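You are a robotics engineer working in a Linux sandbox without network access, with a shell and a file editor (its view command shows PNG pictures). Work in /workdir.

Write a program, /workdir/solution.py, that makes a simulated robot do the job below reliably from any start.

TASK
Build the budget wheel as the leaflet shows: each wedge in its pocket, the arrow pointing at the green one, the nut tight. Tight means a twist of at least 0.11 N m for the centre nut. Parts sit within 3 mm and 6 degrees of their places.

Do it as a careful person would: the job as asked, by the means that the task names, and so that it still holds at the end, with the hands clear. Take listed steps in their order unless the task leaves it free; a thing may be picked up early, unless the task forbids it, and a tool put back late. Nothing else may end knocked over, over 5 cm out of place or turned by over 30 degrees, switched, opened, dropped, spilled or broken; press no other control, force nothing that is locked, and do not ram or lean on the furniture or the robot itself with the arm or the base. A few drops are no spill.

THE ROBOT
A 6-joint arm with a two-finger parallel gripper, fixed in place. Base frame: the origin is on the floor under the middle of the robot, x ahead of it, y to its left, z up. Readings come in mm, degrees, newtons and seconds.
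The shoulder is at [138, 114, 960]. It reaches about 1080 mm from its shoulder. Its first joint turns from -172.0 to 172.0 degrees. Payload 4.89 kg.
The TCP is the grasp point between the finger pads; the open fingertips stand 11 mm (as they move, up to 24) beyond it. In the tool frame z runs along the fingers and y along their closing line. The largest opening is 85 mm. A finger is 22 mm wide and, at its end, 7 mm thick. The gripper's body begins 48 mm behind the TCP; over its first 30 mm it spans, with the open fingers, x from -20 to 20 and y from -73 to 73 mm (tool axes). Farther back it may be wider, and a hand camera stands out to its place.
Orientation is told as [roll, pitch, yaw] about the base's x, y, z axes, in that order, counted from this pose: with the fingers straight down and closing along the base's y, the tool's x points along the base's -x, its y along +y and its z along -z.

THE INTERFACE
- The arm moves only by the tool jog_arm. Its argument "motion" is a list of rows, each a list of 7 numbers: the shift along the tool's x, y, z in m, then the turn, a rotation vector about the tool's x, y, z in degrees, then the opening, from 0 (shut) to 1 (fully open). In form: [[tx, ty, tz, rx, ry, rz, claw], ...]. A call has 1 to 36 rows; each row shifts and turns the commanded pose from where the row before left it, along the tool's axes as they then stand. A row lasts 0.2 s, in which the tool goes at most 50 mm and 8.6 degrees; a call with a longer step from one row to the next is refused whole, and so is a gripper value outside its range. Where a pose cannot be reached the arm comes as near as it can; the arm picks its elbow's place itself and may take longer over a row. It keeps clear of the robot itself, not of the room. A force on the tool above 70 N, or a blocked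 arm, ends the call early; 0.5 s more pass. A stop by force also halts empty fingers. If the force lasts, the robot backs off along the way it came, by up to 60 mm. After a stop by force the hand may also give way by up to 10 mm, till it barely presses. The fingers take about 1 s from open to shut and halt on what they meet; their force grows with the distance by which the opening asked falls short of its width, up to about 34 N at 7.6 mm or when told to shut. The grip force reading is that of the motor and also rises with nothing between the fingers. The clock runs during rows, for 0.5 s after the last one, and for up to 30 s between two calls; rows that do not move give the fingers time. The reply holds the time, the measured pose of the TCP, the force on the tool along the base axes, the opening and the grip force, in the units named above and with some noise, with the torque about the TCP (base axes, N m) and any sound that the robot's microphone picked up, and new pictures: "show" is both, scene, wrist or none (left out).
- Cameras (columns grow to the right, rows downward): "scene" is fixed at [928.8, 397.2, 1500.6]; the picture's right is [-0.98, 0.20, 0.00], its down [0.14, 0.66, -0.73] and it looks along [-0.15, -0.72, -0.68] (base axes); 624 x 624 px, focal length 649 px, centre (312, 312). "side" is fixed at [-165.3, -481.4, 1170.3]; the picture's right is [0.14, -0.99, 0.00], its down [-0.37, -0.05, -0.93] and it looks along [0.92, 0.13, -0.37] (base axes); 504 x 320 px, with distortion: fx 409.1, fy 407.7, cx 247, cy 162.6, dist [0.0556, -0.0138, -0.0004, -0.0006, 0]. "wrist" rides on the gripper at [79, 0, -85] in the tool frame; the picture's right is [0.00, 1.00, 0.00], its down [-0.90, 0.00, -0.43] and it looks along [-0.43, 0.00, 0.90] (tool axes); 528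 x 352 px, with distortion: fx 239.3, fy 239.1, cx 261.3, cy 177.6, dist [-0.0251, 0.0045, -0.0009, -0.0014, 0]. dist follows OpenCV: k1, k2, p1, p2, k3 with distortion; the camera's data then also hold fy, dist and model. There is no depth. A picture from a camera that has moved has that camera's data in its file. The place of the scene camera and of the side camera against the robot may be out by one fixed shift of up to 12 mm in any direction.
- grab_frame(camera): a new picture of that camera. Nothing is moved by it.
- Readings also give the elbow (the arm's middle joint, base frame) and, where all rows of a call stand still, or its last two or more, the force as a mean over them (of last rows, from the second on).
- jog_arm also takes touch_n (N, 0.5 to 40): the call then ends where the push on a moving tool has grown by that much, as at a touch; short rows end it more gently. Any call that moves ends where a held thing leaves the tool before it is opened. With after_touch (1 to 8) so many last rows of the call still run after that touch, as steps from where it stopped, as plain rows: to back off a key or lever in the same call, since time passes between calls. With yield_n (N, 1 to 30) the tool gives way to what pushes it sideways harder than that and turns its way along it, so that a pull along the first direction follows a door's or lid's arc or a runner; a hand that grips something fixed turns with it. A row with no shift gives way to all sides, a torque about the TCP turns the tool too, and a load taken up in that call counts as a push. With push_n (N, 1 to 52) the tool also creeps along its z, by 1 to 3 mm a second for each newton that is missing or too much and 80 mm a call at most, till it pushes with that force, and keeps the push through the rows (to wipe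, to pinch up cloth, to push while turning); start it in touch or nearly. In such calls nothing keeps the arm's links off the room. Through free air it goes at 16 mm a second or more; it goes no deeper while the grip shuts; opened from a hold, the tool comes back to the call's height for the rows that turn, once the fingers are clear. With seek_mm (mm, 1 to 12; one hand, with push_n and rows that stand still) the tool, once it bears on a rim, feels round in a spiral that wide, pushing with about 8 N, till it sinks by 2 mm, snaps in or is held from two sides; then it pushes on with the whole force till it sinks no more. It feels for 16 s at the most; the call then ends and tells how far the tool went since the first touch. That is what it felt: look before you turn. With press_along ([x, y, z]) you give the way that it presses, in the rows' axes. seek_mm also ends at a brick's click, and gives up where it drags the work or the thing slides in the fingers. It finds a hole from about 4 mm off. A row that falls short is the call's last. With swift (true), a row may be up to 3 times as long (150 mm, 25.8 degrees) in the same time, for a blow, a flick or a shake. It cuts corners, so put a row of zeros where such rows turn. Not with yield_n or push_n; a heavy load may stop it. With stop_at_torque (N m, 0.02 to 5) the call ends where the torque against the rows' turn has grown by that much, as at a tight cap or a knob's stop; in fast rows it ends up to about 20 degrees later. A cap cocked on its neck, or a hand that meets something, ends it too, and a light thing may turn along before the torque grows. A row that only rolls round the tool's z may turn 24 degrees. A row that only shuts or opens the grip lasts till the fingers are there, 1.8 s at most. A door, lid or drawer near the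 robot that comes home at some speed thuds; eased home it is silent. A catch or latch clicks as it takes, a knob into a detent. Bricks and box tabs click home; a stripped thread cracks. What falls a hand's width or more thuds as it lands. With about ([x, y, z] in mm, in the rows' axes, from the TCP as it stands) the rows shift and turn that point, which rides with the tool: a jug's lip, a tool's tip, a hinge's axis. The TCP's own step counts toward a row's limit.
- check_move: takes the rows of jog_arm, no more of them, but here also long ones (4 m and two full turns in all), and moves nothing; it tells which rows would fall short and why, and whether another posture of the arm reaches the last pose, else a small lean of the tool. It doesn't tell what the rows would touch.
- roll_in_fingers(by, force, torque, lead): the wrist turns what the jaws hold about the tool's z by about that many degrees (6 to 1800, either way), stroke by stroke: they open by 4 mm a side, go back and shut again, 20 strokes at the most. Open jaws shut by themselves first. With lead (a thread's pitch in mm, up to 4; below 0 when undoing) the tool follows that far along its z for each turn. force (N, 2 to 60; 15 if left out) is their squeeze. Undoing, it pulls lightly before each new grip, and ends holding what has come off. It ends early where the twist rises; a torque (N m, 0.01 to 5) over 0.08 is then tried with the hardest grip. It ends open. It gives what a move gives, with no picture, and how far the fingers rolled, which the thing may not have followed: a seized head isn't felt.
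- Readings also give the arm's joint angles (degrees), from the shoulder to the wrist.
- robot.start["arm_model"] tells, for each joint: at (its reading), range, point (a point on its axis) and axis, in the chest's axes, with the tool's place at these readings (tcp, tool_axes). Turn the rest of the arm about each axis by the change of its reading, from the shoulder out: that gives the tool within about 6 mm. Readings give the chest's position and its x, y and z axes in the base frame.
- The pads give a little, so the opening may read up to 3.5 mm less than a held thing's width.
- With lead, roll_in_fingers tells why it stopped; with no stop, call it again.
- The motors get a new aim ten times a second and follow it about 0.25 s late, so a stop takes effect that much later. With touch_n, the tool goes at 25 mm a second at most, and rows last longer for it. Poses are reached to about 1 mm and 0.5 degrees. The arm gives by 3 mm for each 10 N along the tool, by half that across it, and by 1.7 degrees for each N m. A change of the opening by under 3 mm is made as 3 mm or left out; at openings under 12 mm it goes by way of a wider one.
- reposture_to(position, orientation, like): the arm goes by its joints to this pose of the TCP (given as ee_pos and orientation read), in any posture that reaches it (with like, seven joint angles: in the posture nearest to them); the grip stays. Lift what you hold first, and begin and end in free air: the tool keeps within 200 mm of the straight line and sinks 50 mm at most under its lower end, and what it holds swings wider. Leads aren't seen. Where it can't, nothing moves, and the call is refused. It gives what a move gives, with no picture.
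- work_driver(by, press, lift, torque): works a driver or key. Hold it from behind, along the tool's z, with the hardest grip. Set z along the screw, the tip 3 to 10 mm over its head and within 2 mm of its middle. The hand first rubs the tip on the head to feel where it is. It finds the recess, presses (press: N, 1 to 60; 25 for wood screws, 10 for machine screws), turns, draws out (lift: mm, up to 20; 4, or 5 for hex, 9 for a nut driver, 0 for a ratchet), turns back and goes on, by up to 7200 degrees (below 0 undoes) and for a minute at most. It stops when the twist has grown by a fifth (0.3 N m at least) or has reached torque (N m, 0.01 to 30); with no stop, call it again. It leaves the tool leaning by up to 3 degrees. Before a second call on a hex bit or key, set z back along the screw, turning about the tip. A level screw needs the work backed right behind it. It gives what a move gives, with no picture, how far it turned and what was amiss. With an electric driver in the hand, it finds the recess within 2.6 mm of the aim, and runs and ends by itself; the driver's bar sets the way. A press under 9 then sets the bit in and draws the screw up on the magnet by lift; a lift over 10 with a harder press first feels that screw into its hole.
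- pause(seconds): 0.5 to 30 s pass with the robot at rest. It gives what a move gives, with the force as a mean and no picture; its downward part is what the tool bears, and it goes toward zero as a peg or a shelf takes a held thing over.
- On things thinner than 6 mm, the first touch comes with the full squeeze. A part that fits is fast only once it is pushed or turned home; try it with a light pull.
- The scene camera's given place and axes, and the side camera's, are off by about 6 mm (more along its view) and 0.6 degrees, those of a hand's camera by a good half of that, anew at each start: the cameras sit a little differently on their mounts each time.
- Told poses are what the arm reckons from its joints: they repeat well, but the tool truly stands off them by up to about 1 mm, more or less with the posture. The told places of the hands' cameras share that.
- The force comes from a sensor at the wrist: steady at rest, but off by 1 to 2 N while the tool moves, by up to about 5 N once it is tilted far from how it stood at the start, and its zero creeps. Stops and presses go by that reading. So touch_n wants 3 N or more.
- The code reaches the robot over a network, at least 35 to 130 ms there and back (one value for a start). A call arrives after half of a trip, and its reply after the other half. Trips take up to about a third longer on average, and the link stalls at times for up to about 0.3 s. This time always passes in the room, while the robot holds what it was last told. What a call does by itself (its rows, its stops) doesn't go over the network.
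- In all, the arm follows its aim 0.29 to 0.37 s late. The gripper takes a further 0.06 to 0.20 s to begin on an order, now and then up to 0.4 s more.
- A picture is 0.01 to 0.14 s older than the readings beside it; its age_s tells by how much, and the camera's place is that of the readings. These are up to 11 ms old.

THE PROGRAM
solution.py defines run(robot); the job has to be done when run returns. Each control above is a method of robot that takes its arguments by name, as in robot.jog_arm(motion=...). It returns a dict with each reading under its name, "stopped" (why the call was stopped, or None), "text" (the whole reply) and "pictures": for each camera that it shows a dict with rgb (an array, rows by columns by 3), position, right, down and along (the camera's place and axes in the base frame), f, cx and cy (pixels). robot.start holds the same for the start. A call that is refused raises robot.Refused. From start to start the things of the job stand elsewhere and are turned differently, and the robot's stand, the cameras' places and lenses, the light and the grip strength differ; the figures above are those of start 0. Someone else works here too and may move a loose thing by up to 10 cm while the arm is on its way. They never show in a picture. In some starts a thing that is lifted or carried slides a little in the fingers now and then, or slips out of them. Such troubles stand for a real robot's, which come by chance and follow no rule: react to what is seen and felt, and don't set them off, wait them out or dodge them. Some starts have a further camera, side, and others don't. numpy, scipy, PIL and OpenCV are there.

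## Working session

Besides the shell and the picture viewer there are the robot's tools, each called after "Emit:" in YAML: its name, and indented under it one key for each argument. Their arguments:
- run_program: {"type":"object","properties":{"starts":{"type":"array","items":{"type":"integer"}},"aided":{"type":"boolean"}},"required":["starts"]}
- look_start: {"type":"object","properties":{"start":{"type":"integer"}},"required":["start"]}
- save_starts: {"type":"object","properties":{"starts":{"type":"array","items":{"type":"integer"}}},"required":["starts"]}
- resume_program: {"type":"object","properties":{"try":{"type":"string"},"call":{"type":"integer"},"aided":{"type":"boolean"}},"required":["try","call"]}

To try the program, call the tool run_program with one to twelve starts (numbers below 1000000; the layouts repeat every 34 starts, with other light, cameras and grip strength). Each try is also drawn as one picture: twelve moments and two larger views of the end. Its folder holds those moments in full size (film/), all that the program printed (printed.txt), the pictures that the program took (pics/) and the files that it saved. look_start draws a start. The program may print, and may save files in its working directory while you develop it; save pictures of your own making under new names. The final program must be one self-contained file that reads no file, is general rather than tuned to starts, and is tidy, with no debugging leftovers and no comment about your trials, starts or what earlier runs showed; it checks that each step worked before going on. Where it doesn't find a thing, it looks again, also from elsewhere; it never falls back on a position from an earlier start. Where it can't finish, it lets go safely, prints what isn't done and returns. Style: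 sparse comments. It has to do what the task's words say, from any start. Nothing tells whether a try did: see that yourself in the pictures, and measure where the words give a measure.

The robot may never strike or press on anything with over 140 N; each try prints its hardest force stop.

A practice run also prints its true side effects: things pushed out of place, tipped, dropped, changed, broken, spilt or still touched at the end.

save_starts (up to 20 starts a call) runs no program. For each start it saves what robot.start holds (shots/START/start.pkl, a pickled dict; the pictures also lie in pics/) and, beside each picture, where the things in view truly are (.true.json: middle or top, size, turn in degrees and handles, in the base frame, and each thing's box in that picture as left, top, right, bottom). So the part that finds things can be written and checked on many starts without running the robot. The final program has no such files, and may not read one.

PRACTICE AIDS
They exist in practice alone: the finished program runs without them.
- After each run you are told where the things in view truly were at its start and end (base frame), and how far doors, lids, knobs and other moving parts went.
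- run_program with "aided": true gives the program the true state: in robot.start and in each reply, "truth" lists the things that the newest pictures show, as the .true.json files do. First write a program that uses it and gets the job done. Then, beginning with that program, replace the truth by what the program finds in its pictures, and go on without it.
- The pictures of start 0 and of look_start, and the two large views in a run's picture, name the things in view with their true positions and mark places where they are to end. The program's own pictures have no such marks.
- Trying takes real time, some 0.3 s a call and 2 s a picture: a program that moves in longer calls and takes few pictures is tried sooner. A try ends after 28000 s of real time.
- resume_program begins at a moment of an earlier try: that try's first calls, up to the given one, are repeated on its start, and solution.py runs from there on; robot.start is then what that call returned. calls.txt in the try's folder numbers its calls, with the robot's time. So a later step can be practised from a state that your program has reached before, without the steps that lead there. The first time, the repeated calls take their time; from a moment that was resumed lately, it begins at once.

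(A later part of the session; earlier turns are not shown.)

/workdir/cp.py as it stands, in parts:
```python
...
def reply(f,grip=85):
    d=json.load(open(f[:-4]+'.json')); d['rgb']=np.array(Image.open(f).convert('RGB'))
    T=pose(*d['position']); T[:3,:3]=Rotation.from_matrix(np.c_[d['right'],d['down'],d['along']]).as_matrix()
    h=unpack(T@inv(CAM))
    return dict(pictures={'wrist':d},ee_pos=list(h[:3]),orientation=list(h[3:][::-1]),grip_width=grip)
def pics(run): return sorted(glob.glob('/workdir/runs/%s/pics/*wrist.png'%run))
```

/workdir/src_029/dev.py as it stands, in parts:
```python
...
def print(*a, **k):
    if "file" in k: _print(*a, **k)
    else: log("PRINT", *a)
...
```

```bash
cd /workdir && cat src/1_model.py
```

```text
"""Builds the budget wheel: eight wedges, then the hub disc, the arrow and the nut.

Lengths are in mm, angles in degrees, poses are 4x4 matrices. The hand frame sits at the
TCP with z towards the wrist, y along the closing line and the camera on its -x side.
"""
from functools import partial
from itertools import product

import cv2
import numpy as np
from numpy.linalg import inv, norm
from scipy.optimize import least_squares
from scipy.spatial import ConvexHull
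from scipy.spatial.transform import Rotation

WEDGES = ["blue", "orange", "purple", "green", "red", "teal", "yellow", "pink"]
STACK = ["hub", "arrow", "nut"]

# Per cent of the wheel, anticlockwise. The board's x axis halves the green pocket.
SHARES = {"green": 14, "red": 12, "teal": 8, "yellow": 7, "pink": 5,
          "blue": 28, "orange": 16, "purple": 10}
DIVIDERS = 3.6 * (np.cumsum([0, *SHARES.values()]) - SHARES["green"] / 2)
POCKETS = dict(zip(SHARES, (DIVIDERS[:-1] + DIVIDERS[1:]) / 2))

# Ranges of hue, saturation and value, once the wood in a picture is scaled to WOOD.
WOOD = np.float32([0.5, 0.41, 0.315])
COLOURS = {
    "green": [(85, 152, 0.18, 1, 0.04, 9)],
    "red": [(-15, 14, 0.42, 1, 0.08, 9)],
    "teal": [(153, 198, 0.16, 1, 0.04, 9)],
    "yellow": [(39, 62, 0.46, 1, 0.12, 9)],
    "pink": [(-40, 8, 0.15, 0.52, 0.12, 9)],
    "blue": [(200, 250, 0.2, 1, 0.04, 9)],
    "orange": [(14, 28, 0.55, 1, 0.15, 9)],
    "purple": [(252, 318, 0.16, 1, 0.05, 9)],
    "hub": [(-40, 320, 0, 0.22, 0.25, 9)],
    "arrow": [(-40, 320, 0, 0.22, 0, 0.6), (-40, 320, 0, 0.6, 0, 0.13)],
    "nut": [(35, 60, 0.54, 1, 0.05, 9), (30, 35, 0.66, 1, 0.05, 9), (40, 65, 0.25, 1, 0.6, 9)],
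    "leaflet": [(-40, 320, 0, 0.23, 0.35, 9)],
}

DESK_HEIGHT = 740  # a usual desk; the true height is measured on the board
DEPTHS = np.array([0, -8, 8, -16, 16, -24, 24])  # how far off an uncalibrated camera may see it
FLOOR, RIM, BOSS, SQUARE, STUD = 18, 25, 32, 51, 64  # heights on the board
KNOB_RADIUS = 75  # from the wheel's middle
THREAD, THREAD_LENGTH = 1.25, 7.5  # the nut's way per turn and in all
TIGHT = 0.2  # N m; the 0.11 asked for and a margin for the sensor's noise

UP = np.array([0.0, 0.0, 1.0])
CARRY = 76  # height of a carried part above the table
HOVER = 26  # height above the grip for the last look at a part
STATIONS = [(190, 0, 0, 0), (120, -90, 0, 0), (120, 90, 0, 0), (110, 0, 0, 0), (95, 0, 25, 35),
            (100, 0, -22, -35)]  # height, yaw, pitch and outward shift for the calibration
SWEEP = [(0, -60, 10), (-22, -60, 10), (-14, 40, 0), (10, 30, 0), (24, -30, 10)]  # turn, out, pitch
LOOKOUTS = [(0, 0), (60, 0), (-60, -40), (0, -120)]  # yaw and outward shift of a whole sweep
FLAT = (5, 5, 0.4, 10, 0.05, 0.05)  # doubt in the pose of a thing that lies on the table
NUDGES = [(0, 0), (0.7, 0), (-0.7, 0), (0.3, 0.7), (0.3, -0.7), (1.4, 0), (-1.4, 0)]


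class Trouble(Exception):
    """A step did not work."""


# ---------------------------------------------------------------- geometry

def pose(x=0.0, y=0.0, z=0.0, yaw=0.0, pitch=0.0, roll=0.0):
    x, y, z, yaw, pitch, roll = np.broadcast_arrays(x, y, z, yaw, pitch, roll)
    out = np.zeros(x.shape + (4, 4))
    angles = np.stack([roll, pitch, yaw], -1)
    out[..., :3, :3] = Rotation.from_euler("xyz", angles, degrees=True).as_matrix()
    out[..., 3] = np.stack([x, y, z, np.ones(x.shape)], -1)
    return out


def unpack(frame):
    angles = Rotation.from_matrix(frame[:3, :3]).as_euler("xyz", degrees=True)
    return np.r_[frame[:3, 3], angles[::-1]]


def turned(frame, vectors):
    return vectors @ np.swapaxes(frame[..., :3, :3], -1, -2)


def placed(frame, points):
    return turned(frame, points) + frame[..., None, :3, 3]


def at_height(frame, z):
    return pose(z=z - frame[2, 3]) @ frame


def levelled(frame, z):
    return pose(*frame[:2, 3], z, unpack(frame)[3])


def wrap(angle):
    return (angle + 180) % 360 - 180


def tilt(frame):
    return np.degrees(np.arccos(np.clip(frame[2, 2], -1, 1)))


def gap(one, other):
    return norm(one[:2, 3] - other[:2, 3])


def grid(*axes):
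    return [axis.ravel() for axis in np.meshgrid(*axes)]


def arc(radius, start=0.0, end=360.0, count=48):
    angles = np.radians(np.linspace(start, end, count + 1))
    return radius * np.c_[np.cos(angles), np.sin(angles)]


def box(x0, x1, y0, y1):
    return np.array([(x0, y0), (x1, y0), (x1, y1), (x0, y1), (x0, y0)], float)


def lifted(line, *heights):
    return np.vstack([np.c_[line, np.full(len(line), z)] for z in heights])


def edge(line, z, step=3.0):
    """Even samples along a line: rows of a point and the normal to its right."""
    line = np.asarray(line, float)
    legs = np.diff(line, axis=0)
    ends = np.cumsum(norm(legs, axis=1))
    count = max(2, round(ends[-1] / step))
    along = (np.arange(count) + 0.5) * ends[-1] / count
    leg = np.searchsorted(ends, along)
    way = legs[leg] / norm(legs[leg], axis=1)[:, None]
    points = line[leg + 1] - way * (ends[leg] - along)[:, None]
    return np.c_[lifted(points, z), way[:, 1], -way[:, 0], np.zeros(count)]


def lone(samples, shading=1.0):
    return np.c_[samples, np.tile([shading, np.inf], (len(samples), 1))]


class Solid:
    """A convex body."""

    def __init__(self, corners):
        hull = ConvexHull(corners)
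        self.corners = hull.points[hull.vertices]
        self.planes = np.unique(hull.equations.round(5), axis=0)

    def heights(self, frame, points):
        return placed(inv(frame), points) @ self.planes[:, :3].T + self.planes[:, 3]

    def distance(self, frame, points):
        return self.heights(frame, points).max(-1).min()

    def hides(self, frame, points, eye, margin=0.8):
        near = self.heights(frame, points) - margin
        far = self.heights(frame, eye[None]) - margin
        cut = near / (near - far + 1e-12)
        enter = np.where(near >= far, cut, 0).max(1).clip(0)
        return enter < np.where(near < far, cut, 1).min(1).clip(max=1)


def beam(profile, *ends):
    return Solid([(x, y, z) for y in ends for x, z in profile])


class Part:
    """A flat part. Its frame lies on its underside, beneath the knob or the hole."""

    def __init__(self, name, outline, thickness, width, tips, seat, entry, hole=None):
        self.name, self.thickness, self.seat = name, thickness, seat
        self.width = width  # between the fingers
        self.tips = tips  # height of the fingertips in the grip
        self.entry = entry  # height on the board where its close fit begins
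        self.round = name in ("hub", "nut")
        self.thread = THREAD_LENGTH if name == "nut" else 0
        self.least = 0.4 if name in ("arrow", "nut") else 0.6  # share of its edges that shows
        self.outline = edge(outline, thickness, 2.5)
        self.middle = self.outline[:, :3].mean(0)
        self.area = cv2.contourArea(np.float32(outline))
        self.solids = [Solid(lifted(outline, 0, thickness))]
        if hole is None:
            self.solids.append(Solid(lifted(arc(7, count=12), thickness, 34)))
            self.details = edge(arc(6.7), 32.9)
        else:
            self.details = edge(hole[::-1], thickness, 1.7)

    def doubt(self, spread=FLAT):
        """The spread for a fit. A round part's turn can't be seen, so it is held."""
        return np.multiply(spread, (1, 1, 1, 1e-3 if self.round else 1, 1, 1))

    def grips(self, pitch):
        """The hand's poses on the part, leaning by this much about the closing line."""
        yaws = np.arange(0, 360, 10) if self.round or pitch else np.arange(-110, 111, 10)
        if self.name == "arrow":
            yaws = [0, 180]
        z = self.tips + 5 * np.sin(np.radians(abs(pitch)))
        return pose(0, 0, z, yaws, pitch) @ pose(-6 * np.sign(pitch), 0, fingertips(self.width))

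    def edges(self, view, frame):
        """Edge samples: point, normal, how much mere shading counts, pixels to the next edge."""
        base = self.outline * (1, 1, 0, 1, 1, 1)
        pixels, normals = view.project_edges(frame, self.outline)
        side = ((view.project(placed(frame, base[:, :3])) - pixels) * normals).sum(1)
        shown, shading = side > 0.3, 0.15 if self.name in SHARES else 1.0
        samples = np.vstack([
            np.c_[self.outline, np.where(side > 3, 1, shading), np.where(shown, side, np.inf)],
            np.c_[base, np.full(len(base), shading), -side][shown]])
        for knob in self.solids[1:]:
            samples = samples[~knob.hides(frame, placed(frame, samples[:, :3]), view.eye)]
        return np.vstack([samples, lone(self.details, shading)])

    def votes(self, view, frames, margin):
        """For each pose and outline sample: 1 if the colour ends there, NaN if hidden."""
        samples = self.outline[::max(1, len(self.outline) // 32)]
        top, normals = placed(frames, samples[:, :3]), turned(frames, samples[:, 3:])
        facing = ((view.eye - top) * normals).sum(-1) > 0
        rim = top - facing[..., None] * samples[:, 2:3] * frames[:, None, :3, 2]
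        return (view.sample(self.name, top - margin * normals)
                - view.sample(self.name, rim + margin * normals))


def wedge(name):
    half, inset, inner, outer = 1.8 * SHARES[name], 1.8, 16.2, 96.0
    end = half - np.degrees(np.arcsin(inset / outer))
    nose = (inner * np.sin(np.radians(half)) - inset) / np.cos(np.radians(half))
    outline = np.vstack([(inner, -nose), arc(outer, -end, end, 24), (inner, nose), (inner, -nose)])
    seat = pose(yaw=POCKETS[name]) @ pose(KNOB_RADIUS + 0.2, 0, FLOOR)
    return Part(name, outline - (KNOB_RADIUS, 0), 13.6, 14, 16, seat, BOSS)


def tipped(name, angle):
    """A wedge's pose when it is tipped over one of its long edges, which lies along x."""
    side = np.copysign(1, angle)
    return pose(roll=angle) @ pose(y=-1.8 * side, yaw=1.8 * SHARES[name] * side) @ pose(KNOB_RADIUS)


def strip(part, side):
    """A wedge on its side as it looks from above: a strip that rises from its nose."""
    lie = tipped(part.name, 90 * side)
    x, _, z = placed(lie, part.outline[:, :3]).T
    ridge = sorted(zip(x[z > 0.1], z[z > 0.1]))
    outline = box(x.min(), x.max(), *sorted([0, -side * part.thickness]))
    look = Part(part.name, outline, part.thickness, part.width, part.tips, part.seat, part.entry)
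    look.outline[:, 2] = np.interp(look.outline[:, 0], *zip(*ridge))
    knob = box(lie[0, 3] - 7, lie[0, 3] + 7, -16 * side, -34 * side)[1:]
    look.details = edge(knob[::-side], lie[2, 3], 1.5)
    return look


ARROW = np.array([(-22, -12), (12, -12), (50, 0), (12, 12), (-22, 12), (-22, -12)], float)
PARTS = {name: wedge(name) for name in SHARES}
PARTS["hub"] = Part("hub", arc(28), 10, 56, 2, pose(z=BOSS), SQUARE, arc(7.4))
PARTS["arrow"] = Part("arrow", ARROW, 10, 24, 2, pose(z=BOSS + 10), SQUARE,
                      box(-5.5, 5.5, -5.5, 5.5))
PARTS["nut"] = Part("nut", arc(14.5), 16, 30, 4, pose(z=BOSS + 20), STUD, arc(4.2))


class Board:
    """The round board with the parts that are on it so far."""

    solids = [Solid(lifted(arc(105), 0, RIM)),
              Solid(lifted(arc(15.5, count=16), FLOOR, BOSS - 1)),
              Solid(lifted(box(-5, 5, -5, 5), BOSS, STUD))]

    def __init__(self):
        self.parts = {}
        lines = [edge(arc(104.85, count=180), RIM, 6), edge(arc(97, count=180), RIM, 8),
                 edge(arc(15.5), BOSS)]
        for start, end in zip(DIVIDERS, DIVIDERS[1:]):
            inner, outer = (arc(radius, start + 3, end - 3) for radius in (81.05, 90.65))
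            lines += [edge(band, FLOOR + 0.2, 6) for band in (inner, outer)]
            lines += [edge([inner[i], outer[i]], FLOOR + 0.2) for i in (0, -1)]
            for side in (-1.05, 1.05):
                wall = placed(pose(yaw=start), np.array([(25, side, 0), (78, side, 0)]))
                lines.append(edge(wall[:, :2], 23.6, 6))
        self.lines = np.vstack(lines)

    def edges(self, view, frame):
        eye = placed(inv(frame), view.eye[None])[0]
        covers = [(solid, pose()) for solid in self.solids[1:]] + bodies(self.parts)
        groups = [(lone(self.lines), [])]
        for name, seat in self.parts.items():
            lines = PARTS[name].edges(view, frame @ seat)
            lines = np.c_[placed(seat, lines[:, :3]), turned(seat, lines[:, 3:6]), lines[:, 6:]]
            groups.append((lines[lines[:, 2] > RIM][::3], PARTS[name].solids))
        seen = []
        for samples, own in groups:
            for solid, place in covers:
                if solid not in own:
                    samples = samples[~solid.hides(place, samples[:, :3], eye)]
            seen.append(samples)
        return np.vstack(seen)

    def votes(self, view, frames, margin):
        """For each pose: whether the colours run round the wheel as they should."""
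        votes, radii = [], 86 + max(0, 4 - margin) * np.c_[[1, -1, 1, -1, 1, -1]]
        for name, start, end in zip(SHARES, DIVIDERS, DIVIDERS[1:]):
            z = FLOOR + PARTS[name].thickness * (name in self.parts)
            band, rim = (placed(frames, lifted(arc(radius, start + 6, end - 6, 5), z))
                         for radius in (radii, 99 + margin))
            votes.append(view.sample(name, band) - np.nan_to_num(view.sample(name, rim)))
        return np.concatenate(votes, -1)


class Leaflet:
    """The leaning leaflets, from the bottom corner at the free end of their row."""

    solids = [beam([(0, 0), (135, 268), (200, 0)], 0, 900)]

    @staticmethod
    def edges(view, frame):
        side = placed(pose(pitch=-62), edge([(0, 0), (120, 0)], 0, 8).reshape(-1, 3))
        return lone(np.vstack([edge([(0, 400), (0, 0)], 0, 8), side.reshape(-1, 6)]))

    @staticmethod
    def votes(view, frames, margin):
        front = np.linspace((0, 8, 0), (0, 300, 0), 18)
        side = np.linspace((4, 0, 7), (60, 0, 113), 12)
        inwards = margin * np.repeat([(0.47, 0, 0.88), (0, 1, 0)], (18, 12), axis=0)
        points = np.vstack([front, side])
        beyond = placed(frames, np.linspace((6, -20, 0), (6, -120, 0), len(points)))
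        return (view.sample("leaflet", placed(frames, points + inwards))
                - view.sample("leaflet", placed(frames, points - 2 * inwards))
                - np.nan_to_num(view.sample("leaflet", beyond)))


class Wall:
    """The wall and the window sill that juts out of it, from the table's back edge."""

    solids = [beam(box(0, 900, 0, 900), -900, 900), beam(box(-52, 200, 100, 145), -900, 900)]

    @staticmethod
    def edges(view, frame):
        return lone(edge([(0, -480), (0, -20)], 0, 8))


def bodies(places):
    """The solids of the named things, each with its pose."""
    things = {**PARTS, "board": Board, "leaflet": Leaflet, "wall": Wall}
    return [(solid, frame) for name, frame in places.items() for solid in things[name].solids]


def fingertips(opening):
    """How far the fingertips stand beyond the TCP."""
    return np.sqrt(57.15 ** 2 - (opening / 2 - 4.93) ** 2) - 32.05


def finger_blocks(opening):
    """Corners of the pads, fingers, links and palm in the hand frame."""
    y, z = opening / 2, -fingertips(opening)
    profiles = [
        (11, [(y, z), (y + 7.5, z), (y + 7.5, z + 38), (y, z + 38)]),
        (13, [(y + 7, z + 18), (y + 11, z + 19), (y + 18, z + 45), (y + 7, z + 45)]),
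        (19.5, [(y + 5, z + 43), (y + 20, z + 44), (y + 36, z + 52), (63, 78), (5, 78)]),
        (26, [(0, 60), (30, 60), (40, 75), (0, 75)])]
    return [np.array([(x, side * a, b) for x in (-half, half) for a, b in profile])
            for half, profile in profiles for side in (-1, 1)]


def hand_points(opening):
    """Points on the fingers, the camera and the wrist, for clearance checks."""
    points = [np.linspace(*np.split(block, 2), 5).reshape(-1, 3)
              for block in finger_blocks(opening)]
    camera = np.transpose(grid(np.linspace(-106, -50, 5), np.linspace(-21, 21, 4)))
    points += [lifted(camera, 74, 120), lifted(box(30, 64, -20, 20), 90, 140),
               lifted(arc(46, count=12), 85, 120, 160, 200, 240)]
    return np.vstack(points)


def clearance(points, obstacles):
    points = points.reshape(-1, 3)
    return min((solid.distance(frame, points) for solid, frame in obstacles), default=np.inf)
```

```bash
cd /workdir && cat src/2_vision.py src/3_arm.py
```

```text
# ---------------------------------------------------------------- vision

def hand_pose(reply):
    return pose(*reply["ee_pos"], *reply["orientation"][::-1])


class View:
    """One picture with its camera. mount corrects the camera's told pose."""

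    def __init__(self, reply, camera, mount):
        data = reply["pictures"][camera]
        self.image = cv2.GaussianBlur(np.float32(data["rgb"]), (0, 0), 0.5)
        self.focal = np.array([data["f"], data.get("fy", data["f"])])
        self.centre = np.array([data["cx"], data["cy"]])
        self.distortion = np.array(data.get("dist", np.zeros(5)), float)
        self.told = pose(*data["position"])
        axes = np.c_[data["right"], data["down"], data["along"]]
        self.told[:3, :3] = Rotation.from_matrix(axes).as_matrix()
        self.set_mount(mount)
        self.hand = hand_pose(reply)

        hue, saturation, value = cv2.split(cv2.cvtColor(self.image / 255, cv2.COLOR_RGB2HSV))
        wood = (abs(hue - 30) < 18) & (abs(saturation - 0.38) < 0.18) & (value > 0.2)
        shade = np.median(self.image[wood], 0) if wood.mean() > 0.02 else 255 * WOOD
        self.wood = shade / norm(shade)
        self.hsv = cv2.cvtColor(self.image * (WOOD / shade), cv2.COLOR_RGB2HSV)
        self.hsv[..., 0] = (self.hsv[..., 0] + 40) % 360 - 40

        self.blind = np.ones(self.image.shape[:2], np.uint8)
        self.blind[2:-2, 2:-2] = 0
        self.masks = {}
        if camera == "wrist":
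            for block in finger_blocks(reply["grip_width"]):
                self.cover(placed(self.hand, block))

    def set_mount(self, mount):
        self.frame = self.told @ mount
        self.eye = self.frame[:3, 3]

    def cover(self, corners):
        hull = cv2.convexHull(np.int32(self.project(corners).round()))
        cv2.fillConvexPoly(self.blind, hull, 1)
        cv2.polylines(self.blind, [hull], True, 1, 3)
        self.masks = {}

    def project(self, points):
        local = (points - self.eye) @ self.frame[:3, :3]
        depth = np.maximum(local[..., 2], 1)
        x, y = local[..., 0] / depth, local[..., 1] / depth
        k1, k2, p1, p2, k3 = self.distortion
        r2 = np.minimum(x * x + y * y, 3)
        scale = 1 + r2 * (k1 + r2 * (k2 + r2 * k3)) + 2 * (p1 * y + p2 * x)
        return np.stack([x * scale + p2 * r2, y * scale + p1 * r2], -1) * self.focal + self.centre

    def project_edges(self, frame, samples):
        points = placed(frame, samples[:, :3])
        pixels = self.project(points)
        tangents = turned(frame, np.cross([0, 0, 0.1], samples[:, 3:6]))
        way = self.project(points + tangents) - pixels
        return pixels, way[:, ::-1] * (-1, 1) / (norm(way, axis=1)[:, None] + 1e-12)

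    def on_plane(self, pixels, z):
        flat = (np.reshape(pixels, (-1, 1, 2)) - self.centre) / self.focal
        flat = cv2.undistortPoints(flat, np.eye(3), self.distortion)[:, 0]
        rays = turned(self.frame, lifted(flat, 1))
        return self.eye + rays * ((z - self.eye[2]) / np.minimum(rays[:, 2:], -1e-3))

    def mask(self, colour):
        if colour not in self.masks:
            found = [cv2.inRange(self.hsv, np.float64(span[::2]), np.float64(span[1::2]))
                     for span in COLOURS[colour]]
            self.masks[colour] = np.where(self.blind, np.nan, np.any(found, 0))
        return self.masks[colour]

    def lookup(self, layer, pixels):
        x, y = np.moveaxis((pixels + 0.5).astype(int), -1, 0)
        return layer[y.clip(0, layer.shape[0] - 1), x.clip(0, layer.shape[1] - 1)]

    def sample(self, colour, points):
        return self.lookup(self.mask(colour), self.project(points))

    def blobs(self, colour, z):
        """Patches of a colour as they would lie at a height: area, middle and outline."""
        mask = cv2.morphologyEx(np.uint8(self.mask(colour) == 1), cv2.MORPH_OPEN, np.ones((2, 2)))
        found = []
        for contour in cv2.findContours(mask, cv2.RETR_EXTERNAL, cv2.CHAIN_APPROX_NONE)[0]:
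            if cv2.contourArea(contour) > 12:
                outline = np.float32(self.on_plane(contour - 0.5, z)[:, :2])
                moments = cv2.moments(outline)
                area = moments["m00"] + 1e-9
                found.append((area, np.array([moments["m10"], moments["m01"]]) / area, outline))
        return sorted(found, key=lambda blob: -blob[0])

    def seek_edges(self, thing, frame, window, covers=()):
        """Pairs a thing's visible edge samples with the picture's edges near them."""
        samples = thing.edges(self, frame)
        shading, neighbour = samples[:, 6:].T
        pixels, normals = self.project_edges(frame, samples)
        steps = np.arange(-window - 1, window + 1.01, 0.25)
        lines = np.float32(pixels[:, None] + normals[:, None] * steps[:, None])
        seen = ~self.lookup(self.blind, lines).any(1)
        for solid, place in covers:
            seen &= ~solid.hides(place, placed(frame, samples[:, :3]), self.eye)
        colours = cv2.remap(self.image, lines[..., 0], lines[..., 1], cv2.INTER_CUBIC)
        change = colours[:, 4:] - colours[:, :-4]
        shaded = (change @ self.wood)[..., None] * self.wood
        slope = norm(change - (1 - shading[:, None, None]) * shaded, axis=2)
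        steps, inner = steps[4:-4], slope[:, 2:-2]
        peaks = inner * (inner >= slope[:, 1:-3]) * (inner >= slope[:, 3:-1])
        peaks *= steps / neighbour[:, None] < 0.5
        best = (peaks * np.exp(-0.5 * (steps / window) ** 2)).argmax(1)
        rows = np.arange(len(best))
        before, top, after = (slope[rows, best + k] for k in (0, 2, 4))
        shift = 0.25 * (after - before) / np.maximum(2 * top - before - after, 1e-6)
        found = pixels + normals * (steps[best] + shift.clip(-0.25, 0.25))[:, None]
        good = seen & (peaks[rows, best] > 2 + 3 * shading)
        return Pairs(self, samples[good, :3], found[good], normals[good], samples[seen])


class Pairs:
    """Model points and the edges found for them in one view."""

    def __init__(self, view, points, pixels, normals, sought):
        self.view, self.points, self.pixels, self.normals = view, points, pixels, normals
        self.sought = len(np.unique(sought[:, :2], axis=0))

    def misses(self, frame):
        return ((self.view.project(placed(frame, self.points)) - self.pixels) * self.normals).sum(1)

    def agreement(self, frame):
        """The share of the outline that was met, at its upper or its lower edge."""
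        met = self.points[abs(self.misses(frame)) < 0.7, :2]
        return len(np.unique(met, axis=0)) / max(self.sought, 25)


def softened(misses, scale):
    """Residuals under a Cauchy loss; neighbouring samples share their errors."""
    return np.sign(misses) * np.sqrt(np.log1p((misses / scale) ** 2)) * scale / 0.5


def varied(frame, changes, pivot):
    pivot = frame if pivot is None else pivot
    return pivot @ pose(*np.transpose(changes)) @ inv(pivot) @ frame


def fit(views, thing, prior, spread, start=0.0, windows=(4, 2.5, 1.5, 1.25), pivot=None,
        covers=()):
    """Fits a pose to edges. spread is the doubt in x, y, z, yaw, pitch and roll about the pivot.

    A seventh unknown is how far blur makes the outline grow.
    """
    state = np.r_[np.divide(start, spread), 0]
    frame = varied(prior, state[:6] * spread, pivot)
    for window in windows:
        pairs = [view.seek_edges(thing, frame, window, covers) for view in views]

        def residuals(trial):
            guess = varied(prior, trial[:6] * spread, pivot)
            misses = np.concatenate([pair.misses(guess) for pair in pairs])
            return np.r_[softened(misses + 0.15 * trial[6], window / 4), trial]

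        state = least_squares(residuals, state + 1e-3, method="lm", max_nfev=120).x
        frame = varied(prior, state[:6] * spread, pivot)
    weights = [pair.sought + 1e-3 for pair in pairs]
    return frame, np.average([pair.agreement(frame) for pair in pairs], weights=weights)


SHIFTS = [(x, y, 0, 0, 0, 0) for x, y in [(0, 0), *arc(2.5, 0, 300, 5)]]


def best_fit(views, thing, prior, spread, starts=SHIFTS, **options):
    """Fits from further starting poses for as long as the edges agree badly."""
    best = prior, -1
    for start in starts:
        found = fit(views, thing, prior, spread, start, **options)
        if found[1] > best[1] + 0.03:
            best = found
        if best[1] > 0.9:
            break
    return best


def free_fit(views, thing, prior, spread, pivot=None, **options):
    """Fits a pose that may be far from the prior, guided there by the colours."""
    scatter = np.random.default_rng(0).normal
    best = np.zeros((50, 6))
    for scale, margin in ((1, 5), (0.5, 4), (0.3, 3), (0.2, 2.5), (0.12, 2), (0.07, 1.5)):
        trials = np.repeat(best, 20, 0) + scatter(size=(1000, 6)) * scale * spread
        scores = likeness(views, thing, varied(prior, trials, pivot), margin)
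        best = trials[np.argsort(-scores)[:50]]
    return best_fit(views, thing, prior, spread, best[:8], pivot=pivot, **options)


def likeness(views, thing, frames, margin):
    """How well the colours in the views bear out each pose, up to 1."""
    frames = np.reshape(frames, (-1, 4, 4))
    votes = np.concatenate([thing.votes(view, frames, margin) for view in views], -1)
    least = 0.4 * votes.shape[1] / len(views)
    return np.nansum(votes, 1) / np.maximum(np.isfinite(votes).sum(1), least)


def match(views, thing, spot, z, anchor, yaws, margin=2.0):
    """The best level pose that puts the thing's anchor point near a spot."""
    reach = np.arange(-12, 13, 4)
    x, y, yaw = grid(reach, reach, yaws)
    frames = pose(spot[0] + x, spot[1] + y, z, yaw) @ pose(-anchor[0], -anchor[1])
    frame = frames[likeness(views, thing, frames, margin + 2).argmax()]
    for step in (2, 2, 1):
        reach = step * np.arange(-2, 3)
        x, y, yaw = grid(reach, reach, 1.5 * reach if len(yaws) > 1 else 0)
        frames = frame @ pose(x, y, 0, yaw)
        scores = sum(likeness(views, thing, frames, k * margin) for k in (0.6, 1.5)) / 2
        x, y, yaw = np.average([x, y, yaw], 1, np.exp(40 * scores))
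        frame = frame @ pose(x, y, 0, yaw)
    return scores.max(), frame


def distinct(spots, apart):
    kept = []
    for spot in spots:
        if all(norm(spot - other) > apart for other in kept):
            kept.append(spot)
    return kept


def best_of(found, least):
    score, frame = max(found, key=lambda item: item[0], default=(-1, None))
    return frame if score >= least else None


def find_board(view, board, heights, least=0.55):
    found = []
    for name, z in product(("blue", "orange", "green", "red", "purple"), heights):
        anchor = arc(78, POCKETS[name])[0]
        spots = [spot for area, spot, _ in view.blobs(name, z + RIM) if 80 < area < 14000]
        found += [match([view], board, spot, z, anchor, np.arange(0, 360, 6)) for spot in spots[:8]]
        if best_of(found, 0.78) is not None:
            break
    return best_of(found, least)


def rough_poses(views, part, heights, allowed):
    """Level poses of a part that the colours suggest, with their scores, best first."""
    sectors = [[0]] if part.round else np.arange(0, 360, 10).reshape(4, -1)
    found = []
    for z in heights:
        spots = [spot for view in views for area, spot, _ in view.blobs(part.name, z + 7)
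                 if 0.25 < area / part.area < 3.5 and allowed(spot)]
        margin = max(2, (views[0].eye[2] - z) / 110)
        found += [match(views, part, spot, z, part.middle, yaws, margin)
                  for spot in distinct(spots, 8)[:25] for yaws in sectors]
    return sorted(found, key=lambda item: -item[0])


def find_flat(views, part, z, allowed):
    """The pose of a part that lies flat at this height."""
    fitted = []
    for score, rough in rough_poses(views, part, [z], allowed)[:8]:
        if score > 0.4:
            frame, agreement = fit(views, part, rough, part.doubt())
            unseen = np.mean([likeness([view], part, frame, 3) < 0.4 for view in views])
            fitted.append((score + agreement - 0.3 * unseen, frame))
    return best_of(fitted, 0.95)


def find_askew(views, part, z, allowed, covers):
    """The pose of a part that may lean, or lie on top of other things, but face up."""
    roughs = rough_poses(views, part, z + np.arange(0, 60, 13), allowed)[:4]
    fitted = []
    for lean, bonus in ((0.01, 0.3), (15, 0)):
        for _, rough in roughs:
            frame, agreement = free_fit(views, part, rough, part.doubt((6, 6, 8, 10, lean, lean)),
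                                        rough @ pose(*part.middle), covers=covers)
            score = likeness(views, part, frame, 2)[0]
            if agreement > 0.6 and score > 0.5:
                fitted.append((score + 2 * agreement + bonus, frame))
        if best_of(fitted, 2.9) is not None:
            break
    frame = best_of(fitted, 0)
    if frame is None or tilt(frame) > 40:
        return None
    return levelled(frame, z) if tilt(frame) < 1 and frame[2, 3] < z + 4 else frame


def find_toppled(views, part, z, allowed, covers):
    """The pose of a wedge that lies on its side."""
    fitted = []
    for side in (-1, 1):
        look = strip(part, side)
        for score, rough in rough_poses(views, look, [z], allowed)[:2]:
            frame, agreement = best_fit(views, look, rough, FLAT, covers=covers)
            fitted.append((score + agreement, frame @ tipped(part.name, 90 * side)))
    return best_of(fitted, 1.45)


def find_fixtures(views, board):
    """The leaflet and the wall behind it."""
    z = board[2, 3]
    corners = [corner for view in views for area, _, outline in view.blobs("leaflet", z)
               if area > 5000 for corner in cv2.approxPolyDP(outline, 12, True)[:, 0]]
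    corners.sort(key=lambda corner: norm(corner - board[:2, 3]))
    rough = best_of([match(views, Leaflet, corner, z, (0, 0), np.arange(0, 360, 3), 3.0)
                     for corner in distinct(corners, 10)[:14]], 0.6)
    if rough is None:
        return {}
    leaflet, _ = fit(views, Leaflet, rough, FLAT)
    nearest = leaflet @ pose(208)
    starts = np.transpose(grid(range(0, 70, 8), 0, 0, (0, 3, -3), 0, 0))
    wall, agreement = best_fit(views, Wall, nearest, (30, 0.1, 0.1, 3, 0.01, 0.01), starts)
    return {"leaflet": leaflet, "wall": wall if agreement > 0.7 else nearest}


def solve_mount(pairs, board):
    """The hand camera's mounting error and the board's pose, from several views of it."""
    spread = np.array([5, 5, 5, 0.6, 0.6, 0.6, 30, 30, 10, 10])

    def residuals(state, scale):
        for pair in pairs:
            pair.view.set_mount(pose(*state[:6]))
        misses = np.concatenate([pair.misses(board @ pose(*state[6:])) for pair in pairs])
        return np.r_[softened(misses, scale), state / spread]

    state = np.zeros(10)
    for scale in (5, 1, 0.4):
        state = least_squares(residuals, state, args=(scale,), max_nfev=40).x
    return pose(*state[:6]), board @ pose(*state[6:])


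# ---------------------------------------------------------------- arm

class Arm:
    TO_TOOL = np.array([-1, 1, -1])

    def __init__(self, robot):
        self.robot, self.reply = robot, robot.start
        self.opening = robot.start["grip_width"]
        model = robot.start["arm_model"]
        points, axes, tcp = (np.array(model[key]) for key in ("point", "axis", "tcp"))
        self.shoulder = points[0] + robot.start["chest position"]
        self.sideways = (tcp - points[0]) @ axes[1]
        self.span = norm(np.cross(points[[3, 4]] - points[[1, 3]], axes[1]), axis=1).sum()
        self.neck = abs((points[6] - points[4]) @ axes[5])
        self.length = abs((tcp - points[5]) @ axes[6])
        self.twist_limit = min(model["range"][6][1], 180) - 12

    @property
    def hand(self):
        return hand_pose(self.reply)

    def wrist(self, hand):
        return hand[:3, 3] + self.length * hand[:3, 2] - self.shoulder

    def heading(self, hand):
        """The first joint's angle."""
        x, y, _ = self.wrist(hand)
        return np.degrees(np.arctan2(y, x) - np.arcsin(min(1, self.sideways / np.hypot(x, y))))

    def slack(self, hand):
        """How much farther the elbow could still stretch."""
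        across = pose(yaw=self.heading(hand))[:3, 1]
        ahead = np.cross(across, hand[:3, 2])
        bend = self.wrist(hand) - self.sideways * across - self.neck * ahead / norm(ahead)
        return self.span - norm(bend)

    def drawn_in(self, hand):
        """The pose, moved towards the robot if it lies beyond the arm's reach."""
        outwards = pose(yaw=self.heading(hand))[:3, 0]
        return pose(*outwards * 1.2 * min(0, self.slack(hand) - 5)) @ hand

    def twist(self, hand):
        return wrap(unpack(hand)[3] - self.heading(hand))

    def path(self, start, goals, step=35.0):
        """Poses along straight legs, turning the way that the wrist's range allows."""
        frames = [start]
        for goal in goals:
            one, other = unpack(frames[-1]), unpack(goal)
            one[3] = self.heading(frames[-1]) + self.twist(frames[-1])
            other[3] = self.heading(goal) + self.twist(goal)
            count = int(max(norm((other - one)[:3]) / step, norm((other - one)[3:]) / 7.5)) + 1
            frames += map(self.drawn_in, pose(*np.linspace(one, other, count + 1)[1:].T))
        return np.array(frames)

    def jog(self, steps, **options):
        """Runs relative hand poses as rows; returns why they were stopped, if they were."""
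        rows = [[*self.TO_TOOL * step[:3, 3] / 1000,
                 *self.TO_TOOL * Rotation.from_matrix(step[:3, :3]).as_rotvec(degrees=True),
                 min(1, self.opening / 85)] for step in steps]
        for first in range(0, len(rows), 36):
            motion = np.array(rows[first:first + 36]).tolist()
            self.reply = self.robot.jog_arm(motion=motion, **options)
            stopped = self.reply["stopped"]
            if stopped and "left the tool" in stopped:
                raise Trouble("it slipped out of the fingers")
            if stopped:
                return stopped
        return None

    def move(self, *goals, step=35.0, **options):
        frames = self.path(self.hand, goals, step)
        stopped = self.jog([*(inv(frames[:-1]) @ frames[1:]), pose()], **options)
        if stopped:
            raise Trouble(stopped)
        if norm((self.hand - goals[-1])[:3, 3]) > 12:
            raise Trouble("a pose was out of reach")

    def lift(self, by, step=20.0):
        self.move(pose(z=by) @ self.hand, step=step)

    def settle(self, goal, within=0.35, lever=40.0):
        """Homes in on a pose. The joints stick, so each try starts with a small detour."""
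        if np.abs(unpack(inv(self.hand) @ goal)).max() > 4:
            self.move(goal, step=5, touch_n=12)
        for attempt in range(10):
            error = inv(self.hand) @ goal
            x, y, z, *angles = unpack(error)
            miss = max(np.hypot(x, y), abs(z) / 4, lever * np.radians(np.abs(angles).max()))
            if miss < within * (1 + 0.06 * attempt):
                return
            detour = pose(1.5, 1.5, 1.5, 1) if miss < 1.5 else pose()
            gain = 0.75 if miss < 1.5 else 1.0
            if self.jog([detour, inv(detour) @ pose(*gain * unpack(error)), pose()], touch_n=12):
                raise Trouble("the hand met something")

    def lower(self, by, step=1.5, way=UP, force=4.0):
        """Goes straight down until something is touched; tells whether it was."""
        count = int(abs(by) / step) + 1
        shift = turned(inv(self.hand), -way * by / count)
        return bool(self.jog([pose(*shift)] * count, touch_n=force))

    def set_opening(self, opening):
        self.opening = opening
        self.jog([pose()] * 3)
        return self.reply["grip_width"]

    def roll(self, by):
        """Turns a nut along its thread; returns how far, and whether it bore the full twist."""
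        self.reply = self.robot.roll_in_fingers(by=float(by), torque=TIGHT,
                                                lead=float(np.copysign(THREAD, by)))
        self.opening = self.reply["grip_width"]
        return abs(self.reply["fingers rolled"]), "twist" in (self.reply["stopped"] or "")
```

```bash
cd /workdir && cat cp.py ov.py mk.sh bcal.py res.py; cat src/dev.py; tail -150 runs/029_start287482/calls.txt | cut -c1-140 | head -80
```

```text
from vis import *
import vis, json, glob, pickle
from PIL import Image
np.set_printoptions(precision=2,suppress=True,linewidth=200)
S0=pickle.load(open('/workdir/shots/0/start.pkl','rb'))
_v=View(S0,'wrist',pose()); CAM=inv(_v.hand)@_v.told
def reply(f,grip=85):
    d=json.load(open(f[:-4]+'.json')); d['rgb']=np.array(Image.open(f).convert('RGB'))
    T=pose(*d['position']); T[:3,:3]=Rotation.from_matrix(np.c_[d['right'],d['down'],d['along']]).as_matrix()
    h=unpack(T@inv(CAM))
    return dict(pictures={'wrist':d},ee_pos=list(h[:3]),orientation=list(h[3:][::-1]),grip_width=grip)
def pics(run): return sorted(glob.glob('/workdir/runs/%s/pics/*wrist.png'%run))
from vis import *
from mont import mont
from lab import labels
import pickle,glob
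np.set_printoptions(precision=2,suppress=True,linewidth=200)
def load(n,s='*'): return pickle.load(open(glob.glob('/workdir/runs/%03d_start%s/log.pkl'%(n,s))[0],'rb'))[0]
def V(L,i): return View(L[i][1],'wrist',L[i][0]['mount'])
def over(v,items,s=4,crop=None,win=1.25):
    im=cv2.resize(v.image.clip(0,255).astype(np.uint8),None,fx=s,fy=s,interpolation=cv2.INTER_CUBIC)
    allu=[]
    for th,f in items:
        p=v.seek_edges(th,f,win);m=p.misses(f);U=v.project(placed(f,p.points));allu.append(U)
        for u,e,n in zip(U,m,p.normals):
            a=(u+.5)*s-.5
            cv2.circle(im,tuple(np.int32(a.round())),1,(0,255,0) if abs(e)<.4 else (255,0,0),-1)
            cv2.line(im,tuple(np.int32(a.round())),tuple(np.int32((a-n*e*s*4).round())),(255,255,255),1)
    if crop:
        c=v.project(placed(items[0][1],items[0][0].middle[None]))[0];x,y=np.int32((c-np.array(crop)/2).clip(0)*s)
        im=im[y:y+crop[1]*s,x:x+crop[0]*s]
    return im
_N = {"hub": "hub disc", "arrow": "pointer arrow", "nut": "centre nut", "board": "round budget board", "leaflet": "wheel leaflet"}
def true(r,name):
    for t in r['truth']:
        if t['name']==_N.get(name,name+' wedge'):
            off = {"hub": pose(0, 0, -5), "arrow": pose(-14, 0, -5), "nut": pose(0, 0, -8), "board": pose(0, 0, -32), "leaflet": pose(yaw=90) @ pose(-96.5, -210, -133)}.get(name, pose(19, 0, -17))
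            return pose(*t['centre'],t['yaw'])@off
#!/bin/bash
cd /workdir; cat src/[1-4]_*.py > clean.py; cp clean.py vis.py
if [ "$1" = clean ]; then cp clean.py solution.py; else cat clean.py src/dev.py $1 > solution.py; fi
python3 -m py_compile solution.py
from cp import *
import sys, multiprocessing as mp
def one(job):
    run,seed=job
    rng=np.random.default_rng(seed)
    fs=pics(run)
    R=[reply(f) for f in fs[:14]]
    k=next(i for i,r in enumerate(R) if i and abs(r['ee_pos'][2]-930)<6)
    err=pose(*rng.normal(size=6)*(4,4,7,.5,.5,.5))
    class Rob: start=S0
    b=Builder(Rob); it=[0]; rounds=[0]
    def V(r):
        r=dict(r); d=dict(r['pictures']['wrist']); T=pose(*d['position']); T[:3,:3]=np.c_[d['right'],d['down'],d['along']]; T=T@err
        d.update(position=T[:3,3],right=T[:3,0],down=T[:3,1],along=T[:3,2]); r['pictures']={'wrist':d}
        return View(r,'wrist',b.mount)
    def sight():
        it[0]=0; rounds[0]+=1; v=V(R[k-1]); b.places['board']=levelled(find_board(v,b.board,740+DEPTHS),740); b.measure_board([v])
    def look(): it[0]+=1; return V(R[k+it[0]-1])
    b.sight_board=sight; b.look=look; b.travel=lambda *a:None; b.arm.lift=lambda *a:None
    try: b.calibrate(); ok='ok'
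    except Trouble: ok='FAIL'
    return '%s %s %d table %.1f mount %s own %s'%(run,ok,rounds[0],b.table,unpack(b.mount).round(1),unpack(err@b.mount).round(1))
if __name__=='__main__':
    runs=[d.split('/')[-1] for d in sorted(glob.glob('runs/02[07]_*')+glob.glob('runs/01[78]_*'))]
    with mp.Pool(2) as p:
        for l in p.imap(one,[(r,i+100) for i,r in enumerate(runs) if r not in ('018_start30','018_start7','020_start7010','027_start955099')]): print(l,flush=True)
# usage: python3 res.py run call body.py  -> builds solution.py that restores the state and runs body(b)
import sys,pickle,glob,base64,os
run,call,body=sys.argv[1],int(sys.argv[2]),sys.argv[3]
st=pickle.load(open(glob.glob('/workdir/runs/%s/log.pkl'%run)[0],'rb'))[1]
st=st[call]
open('/tmp/extra.py','w').write('\nimport base64\n'+open(body).read()+'\ndef _main(robot):\n    _S["n"]=%d\n    body(_load(robot, pickle.loads(base64.b64decode(%r))))\n'%(call,base64.b64encode(pickle.dumps(st))))
os.system('/workdir/mk.sh /tmp/extra.py')


# ===== development wrapper
import pickle, traceback, functools
np.set_printoptions(precision=2, suppress=True, linewidth=200)
_out = open("out.txt", "w")
_S = {"n": 0, "pic": 0, "truth": {}, "log": [], "b": None, "states": {}, "ctx": []}
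def log(*a):
    print("[%d p%d]" % (_S["n"], _S["pic"]), *a, file=_out, flush=True)
class _Robot:
    def __init__(s, r): s._r = r; s._note(r.start)
    def _note(s, rep):
        for t in rep.get("truth", []): _S["truth"][t["name"]] = t
    def __getattr__(s, k):
        f = getattr(s._r, k)
        if k in ("start", "Refused"): return f
        def g(**kw):
            b = _S["b"]
            st = dict(mount=b.mount, table=b.table, places=dict(b.places), parts=dict(b.board.parts), held=b.held, fixtures=b.fixtures, footprints=list(b.footprints), opening=b.arm.opening, ctx=list(_S["ctx"]))
            _S["states"][_S["n"]] = st; st["reply"] = {k: v for k, v in b.arm.reply.items() if k not in ("pictures", "truth", "text", "arm_model")}
            rep = f(**kw); _S["n"] += 1; s._note(rep)
            if rep.get("pictures"):
                _S["log"].append((st, {**b.arm.reply, **rep})); _S["pic"] = len(_S["log"]) - 1
            extra = [l for l in rep["text"].split("\n") if "sound" in l or "heard" in l or (rep["stopped"] and "as much as was asked" not in rep["stopped"] and "stopped" in l)]
            if extra: log("  !!", extra)
            return rep
        return g
_N = {"hub": "hub disc", "arrow": "pointer arrow", "nut": "centre nut", "board": "round budget board", "leaflet": "wheel leaflet"}
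def _true(name):
    t = _S["truth"].get(_N.get(name, name + " wedge"))
    if t is None: return None
    off = {"hub": pose(0, 0, -5), "arrow": pose(-14, 0, -5), "nut": pose(0, 0, -8), "board": pose(0, 0, -32), "leaflet": pose(yaw=90) @ pose(-96.5, -210, -133)}.get(name, pose(19, 0, -17))
    return pose(*t["centre"], t["yaw"]) @ off, t["tilt"]
def _cmp(name, f):
    t = _true(name)
    return "" if t is None or f is None else "vs true %s tilt %s" % (unpack(inv(t[0]) @ f)[:4].round(1), t[1])
_fit = best_fit
def best_fit(*a, **k):
    r = _fit(*a, **k); _S["q"] = _S.get("q", []) + [round(float(r[1]), 2)]; return r
def _hook(cls, name, after):
    f = getattr(cls, name, None)
    if f is None: return
    def g(self, *a, **k):
        n0 = _S["n"]; _S["q"] = []; _S["ctx"].append(name + "".join(":" + x.name for x in a if isinstance(x, Part)))
        try: r = f(self, *a, **k)
        except Trouble as e:
            if not hasattr(e, "seen"): e.seen = 1; log("TROUBLE", _S["ctx"], e)
            raise
        finally: _S["ctx"].pop()
        m = after(self, r, _S["n"] - n0, *a)
        if m: log(name, *m)
        return r
    setattr(cls, name, g)
_hook(Builder, "calibrate", lambda s, r, n: (unpack(s.mount), round(s.table, 2), _cmp("board", s.places["board"])))
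_hook(Builder, "survey", lambda s, r, n, *a: ["missing", [k for k in WEDGES + STACK + ["leaflet"] if k not in {**s.places, **s.fixtures, **s.board.parts}]] + ["%s %s" % (k, _cmp(k, v)) for k, v in s.places.items() if _true(k) and gap(_true(k)[0], v) > 5])
for _n in ("measure_flat", "confirm", "study"): _hook(Builder, _n, lambda s, r, n, p, *a: (p.name, r, _S["q"], unpack(s.places.get(p.name, pose())), _cmp(p.name, s.places.get(p.name))))
_hook(Builder, "measure_board", lambda s, r, n, *a: (r, _S["q"], unpack(s.places["board"])[:4]))
_hook(Builder, "measure_held", lambda s, r, n, v, p, *a: (r, _S["q"], unpack(s.held), _cmp(p.name, v.hand @ s.held)))
_hook(Builder, "take", lambda s, r, n, p, *a: (p.name, unpack(s.held), s.arm.reply["grip_width"], s.arm.reply["grip_force"], "t", s.arm.reply["time"]))
_hook(Builder, "rise", lambda s, r, n, p, *a: (round(r, 2), unpack(inv(s.places["board"] @ p.seat) @ s.arm.hand @ s.held), s.arm.reply["ft_force"]))
for _n in ("insert", "check_seat", "approach", "fit_part", "set_down", "screw", "stand_up"): _hook(Builder, _n, lambda *a: None)
_hook(Arm, "settle", lambda s, r, n, g, *a: (n, unpack(inv(g) @ s.hand)) if n > 4 else None)
_hook(Arm, "tighten", lambda s, r, n: ("NOTE", round(r, 2), n))
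_hook(Arm, "roll", lambda s, r, n, *a: (a, r[0], int(r[1])))
_hook(Builder, "empty_pockets", lambda s, r, n: ("NOTE" if r else "", r))
_hook(Builder, "seated", lambda s, r, n, p, *a: (p.name, "yes" if r else "no", unpack(inv(s.places["board"] @ p.seat) @ s.places[p.name])) if r or not a else None)
_init = Builder.__init__
def _i(self, robot): _init(self, robot); _S["b"] = self
Builder.__init__ = _i
_run = run
_print = print
def print(*a, **k):
    if "file" in k: _print(*a, **k)
    else: log("PRINT", *a)
def run(robot):
    try: globals().get("_main", _run)(_Robot(robot))
    except Exception: log(traceback.format_exc()); _print("CRASH")
    log("END", _S["b"].arm.reply["time"])
    pickle.dump((_S["log"], _S["states"]), open("log.pkl", "wb"))

def _restore(robot, run_no, call):
    import glob
    st = pickle.load(open(glob.glob("/workdir/runs/%03d_*/states.pkl" % run_no)[0], "rb"))[call]
    return _load(robot, st)
def _load(robot, st):
    b = Builder(robot)
    b.mount, b.table, b.places, b.held = st["mount"], st["table"], st["places"], st["held"]
    b.board.parts, b.arm.opening = st["parts"], st["opening"]
    b.fixtures = st["fixtures"]
    b.footprints = st.get("footprints") or [p for s, f in b.obstacles(None) for p in placed(f, s.corners)[:, :2]]
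    return b
279 553.9 s jog_arm
280 556.6 s jog_arm
281 556.6 s grab_frame
282 559.0 s jog_arm
283 562.0 s jog_arm
284 562.0 s grab_frame
285 565.0 s jog_arm
286 566.9 s jog_arm
287 568.7 s jog_arm
288 572.3 s jog_arm
289 572.3 s grab_frame
290 574.1 s jog_arm
291 576.5 s jog_arm
292 579.2 s jog_arm
293 585.3 s jog_arm
294 586.9 s jog_arm
295 588.4 s jog_arm
296 591.4 s jog_arm
297 591.5 s grab_frame
298 596.5 s jog_arm
299 596.5 s grab_frame
300 598.6 s jog_arm
301 601.6 s jog_arm
302 601.6 s grab_frame
303 604.5 s jog_arm
304 606.4 s jog_arm
305 608.2 s jog_arm
306 610.8 s jog_arm
307 610.8 s grab_frame
308 612.8 s jog_arm
309 615.2 s jog_arm
310 617.8 s jog_arm
311 624.0 s jog_arm
312 625.5 s jog_arm
313 627.1 s jog_arm
314 630.1 s jog_arm
315 630.1 s grab_frame
316 634.7 s jog_arm
317 634.7 s grab_frame
318 636.9 s jog_arm
319 639.8 s jog_arm
320 639.9 s grab_frame
321 642.7 s jog_arm
322 644.6 s jog_arm
323 646.4 s jog_arm
324 649.0 s jog_arm
325 649.0 s grab_frame
326 650.9 s jog_arm
327 653.3 s jog_arm
328 655.7 s jog_arm
329 661.9 s jog_arm
330 663.4 s jog_arm
331 665.0 s jog_arm
332 668.1 s jog_arm
333 668.2 s grab_frame
334 671.1 s jog_arm
335 671.2 s grab_frame
336 674.0 s jog_arm
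337 674.0 s grab_frame
338 676.2 s jog_arm
339 676.3 s grab_frame
340 679.5 s jog_arm
341 679.5 s grab_frame
342 682.1 s jog_arm
343 682.2 s grab_frame
344 687.3 s jog_arm
345 687.3 s grab_frame
346 689.7 s jog_arm
347 692.7 s jog_arm
348 692.7 s grab_frame
349 695.7 s jog_arm
350 697.6 s jog_arm
351 699.4 s jog_arm
352 701.8 s jog_arm
353 701.8 s grab_frame
354 703.6 s jog_arm
355 706.0 s jog_arm
356 708.4 s jog_arm
357 714.6 s jog_arm
358 716.1 s jog_arm
```

```bash
cd /workdir && cat mont.py; ./py - <<'EOF'
from cp import *
fs=pics('029_start287482')
for f in fs:
    n=int(f.split('/')[-1][:3])
    if n>340:
        r=reply(f); print(n, np.round(r['ee_pos'],1), np.round(r['orientation'],1))
EOF
```

```text
import cv2,numpy as np
def mont(ims,cols,name,s=1,labels=None):
    h=max(i.shape[0] for i in ims);w=max(i.shape[1] for i in ims)
    rows=(len(ims)+cols-1)//cols
    H,W=int(h*s),int(w*s)
    M=np.zeros((rows*H,cols*W,3),np.uint8)
    for k,i in enumerate(ims):
        i=cv2.resize(i,(int(i.shape[1]*s),int(i.shape[0]*s)),interpolation=cv2.INTER_CUBIC if s>=1 else cv2.INTER_AREA)
        if labels: cv2.putText(i,str(labels[k]),(3,14),0,.5,(255,255,0),1)
        M[k//cols*H:k//cols*H+i.shape[0],k%cols*W:k%cols*W+i.shape[1]]=i
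    cv2.imwrite('/workdir/v/'+name+'.png',M[...,::-1])
342 [ 471.3 -459.8  842.1] [ -0.3  -0.1 -87.6]
345 [ 468.9 -456.6  794.6] [  0.1  -0.2 -89.6]
350 [ 567.3 -354.5  846.3] [  0.3  -0.3 -47.4]
359 [ 540.8 -326.  1049.6] [ -0.1   0.2 -47.2]
361 [ 470.1 -459.2  843.5] [  0.2  -0.1 -87.5]
364 [ 466.9 -456.6  794.2] [ -0.3   0.  -90. ]
369 [ 568.5 -355.   844.8] [ -0.3  -0.1 -47.8]
378 [ 542.2 -323.8 1049.4] [ -0.3   0.  -47.4]
380 [ 527.7 -310.8 1059.7] [ -0.   10.  -47.4]
382 [ 374.3 -485.3 1059.8] [  0.1  10.1 -70.4]
384 [ 485.  -516.  1059.8] [ -0.3  -0.2 -62.3]
386 [ 644.  -267.2 1060.3] [  0.1   0.  -36.3]
388 [ 635.5  -81.4 1058.7] [ -0.3  10.  -21.2]
390 [ 616.6 -482.   842.8] [  0.1  -0.1 -50.2]
393 [ 618.7 -481.6  794.5] [  0.1  -0.1 -50.2]
399 [ 568.5 -353.7  846.5] [  0.2   0.2 -47.2]
407 [ 541.5 -325.1 1050.3] [  0.    0.2 -47.2]
409 [ 622.1 -483.4  842.8] [ -0.2  -0.2 -47.3]
412 [ 616.7 -479.4  794.4] [ -0.2  -0.2 -50.3]
418 [ 567.8 -353.7  846.3] [  0.    0.1 -47.2]
422 [ 568.2 -352.4  835.6] [ -0.1  -1.3 -46.7]
430 [ 540.4 -323.5 1050. ] [  0.   -0.2 -47.2]
432 [ 528.3 -310.1 1059.2] [ -0.2   9.9 -47.7]
434 [ 375.  -485.7 1058.9] [  0.1   9.9 -70.5]
436 [ 484.3 -516.2 1059.7] [  0.2   0.2 -61.9]
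439 [ 645.5 -267.8 1058.2] [ -0.2  -0.3 -36.7]
441 [ 634.7  -81.5 1059.8] [ -0.1  10.2 -21.3]
443 [ 668.7 -252.3  843.3] [ 0.2  0.  10. ]
446 [ 668.5 -252.1  794.8] [ 0.1  0.  10. ]
451 [ 567.5 -352.9  846.4] [  0.2  -0.2 -47.4]
459 [ 540.7 -323.9 1049. ] [  0.   -0.  -47.3]
462 [ 467.9 -457.3  842.6] [ -0.2  -0.1 -97.1]
465 [ 467.3 -454.7  794.3] [  0.2   0.1 -90. ]
471 [ 568.1 -353.   845.4] [ -0.    0.1 -47.2]
```

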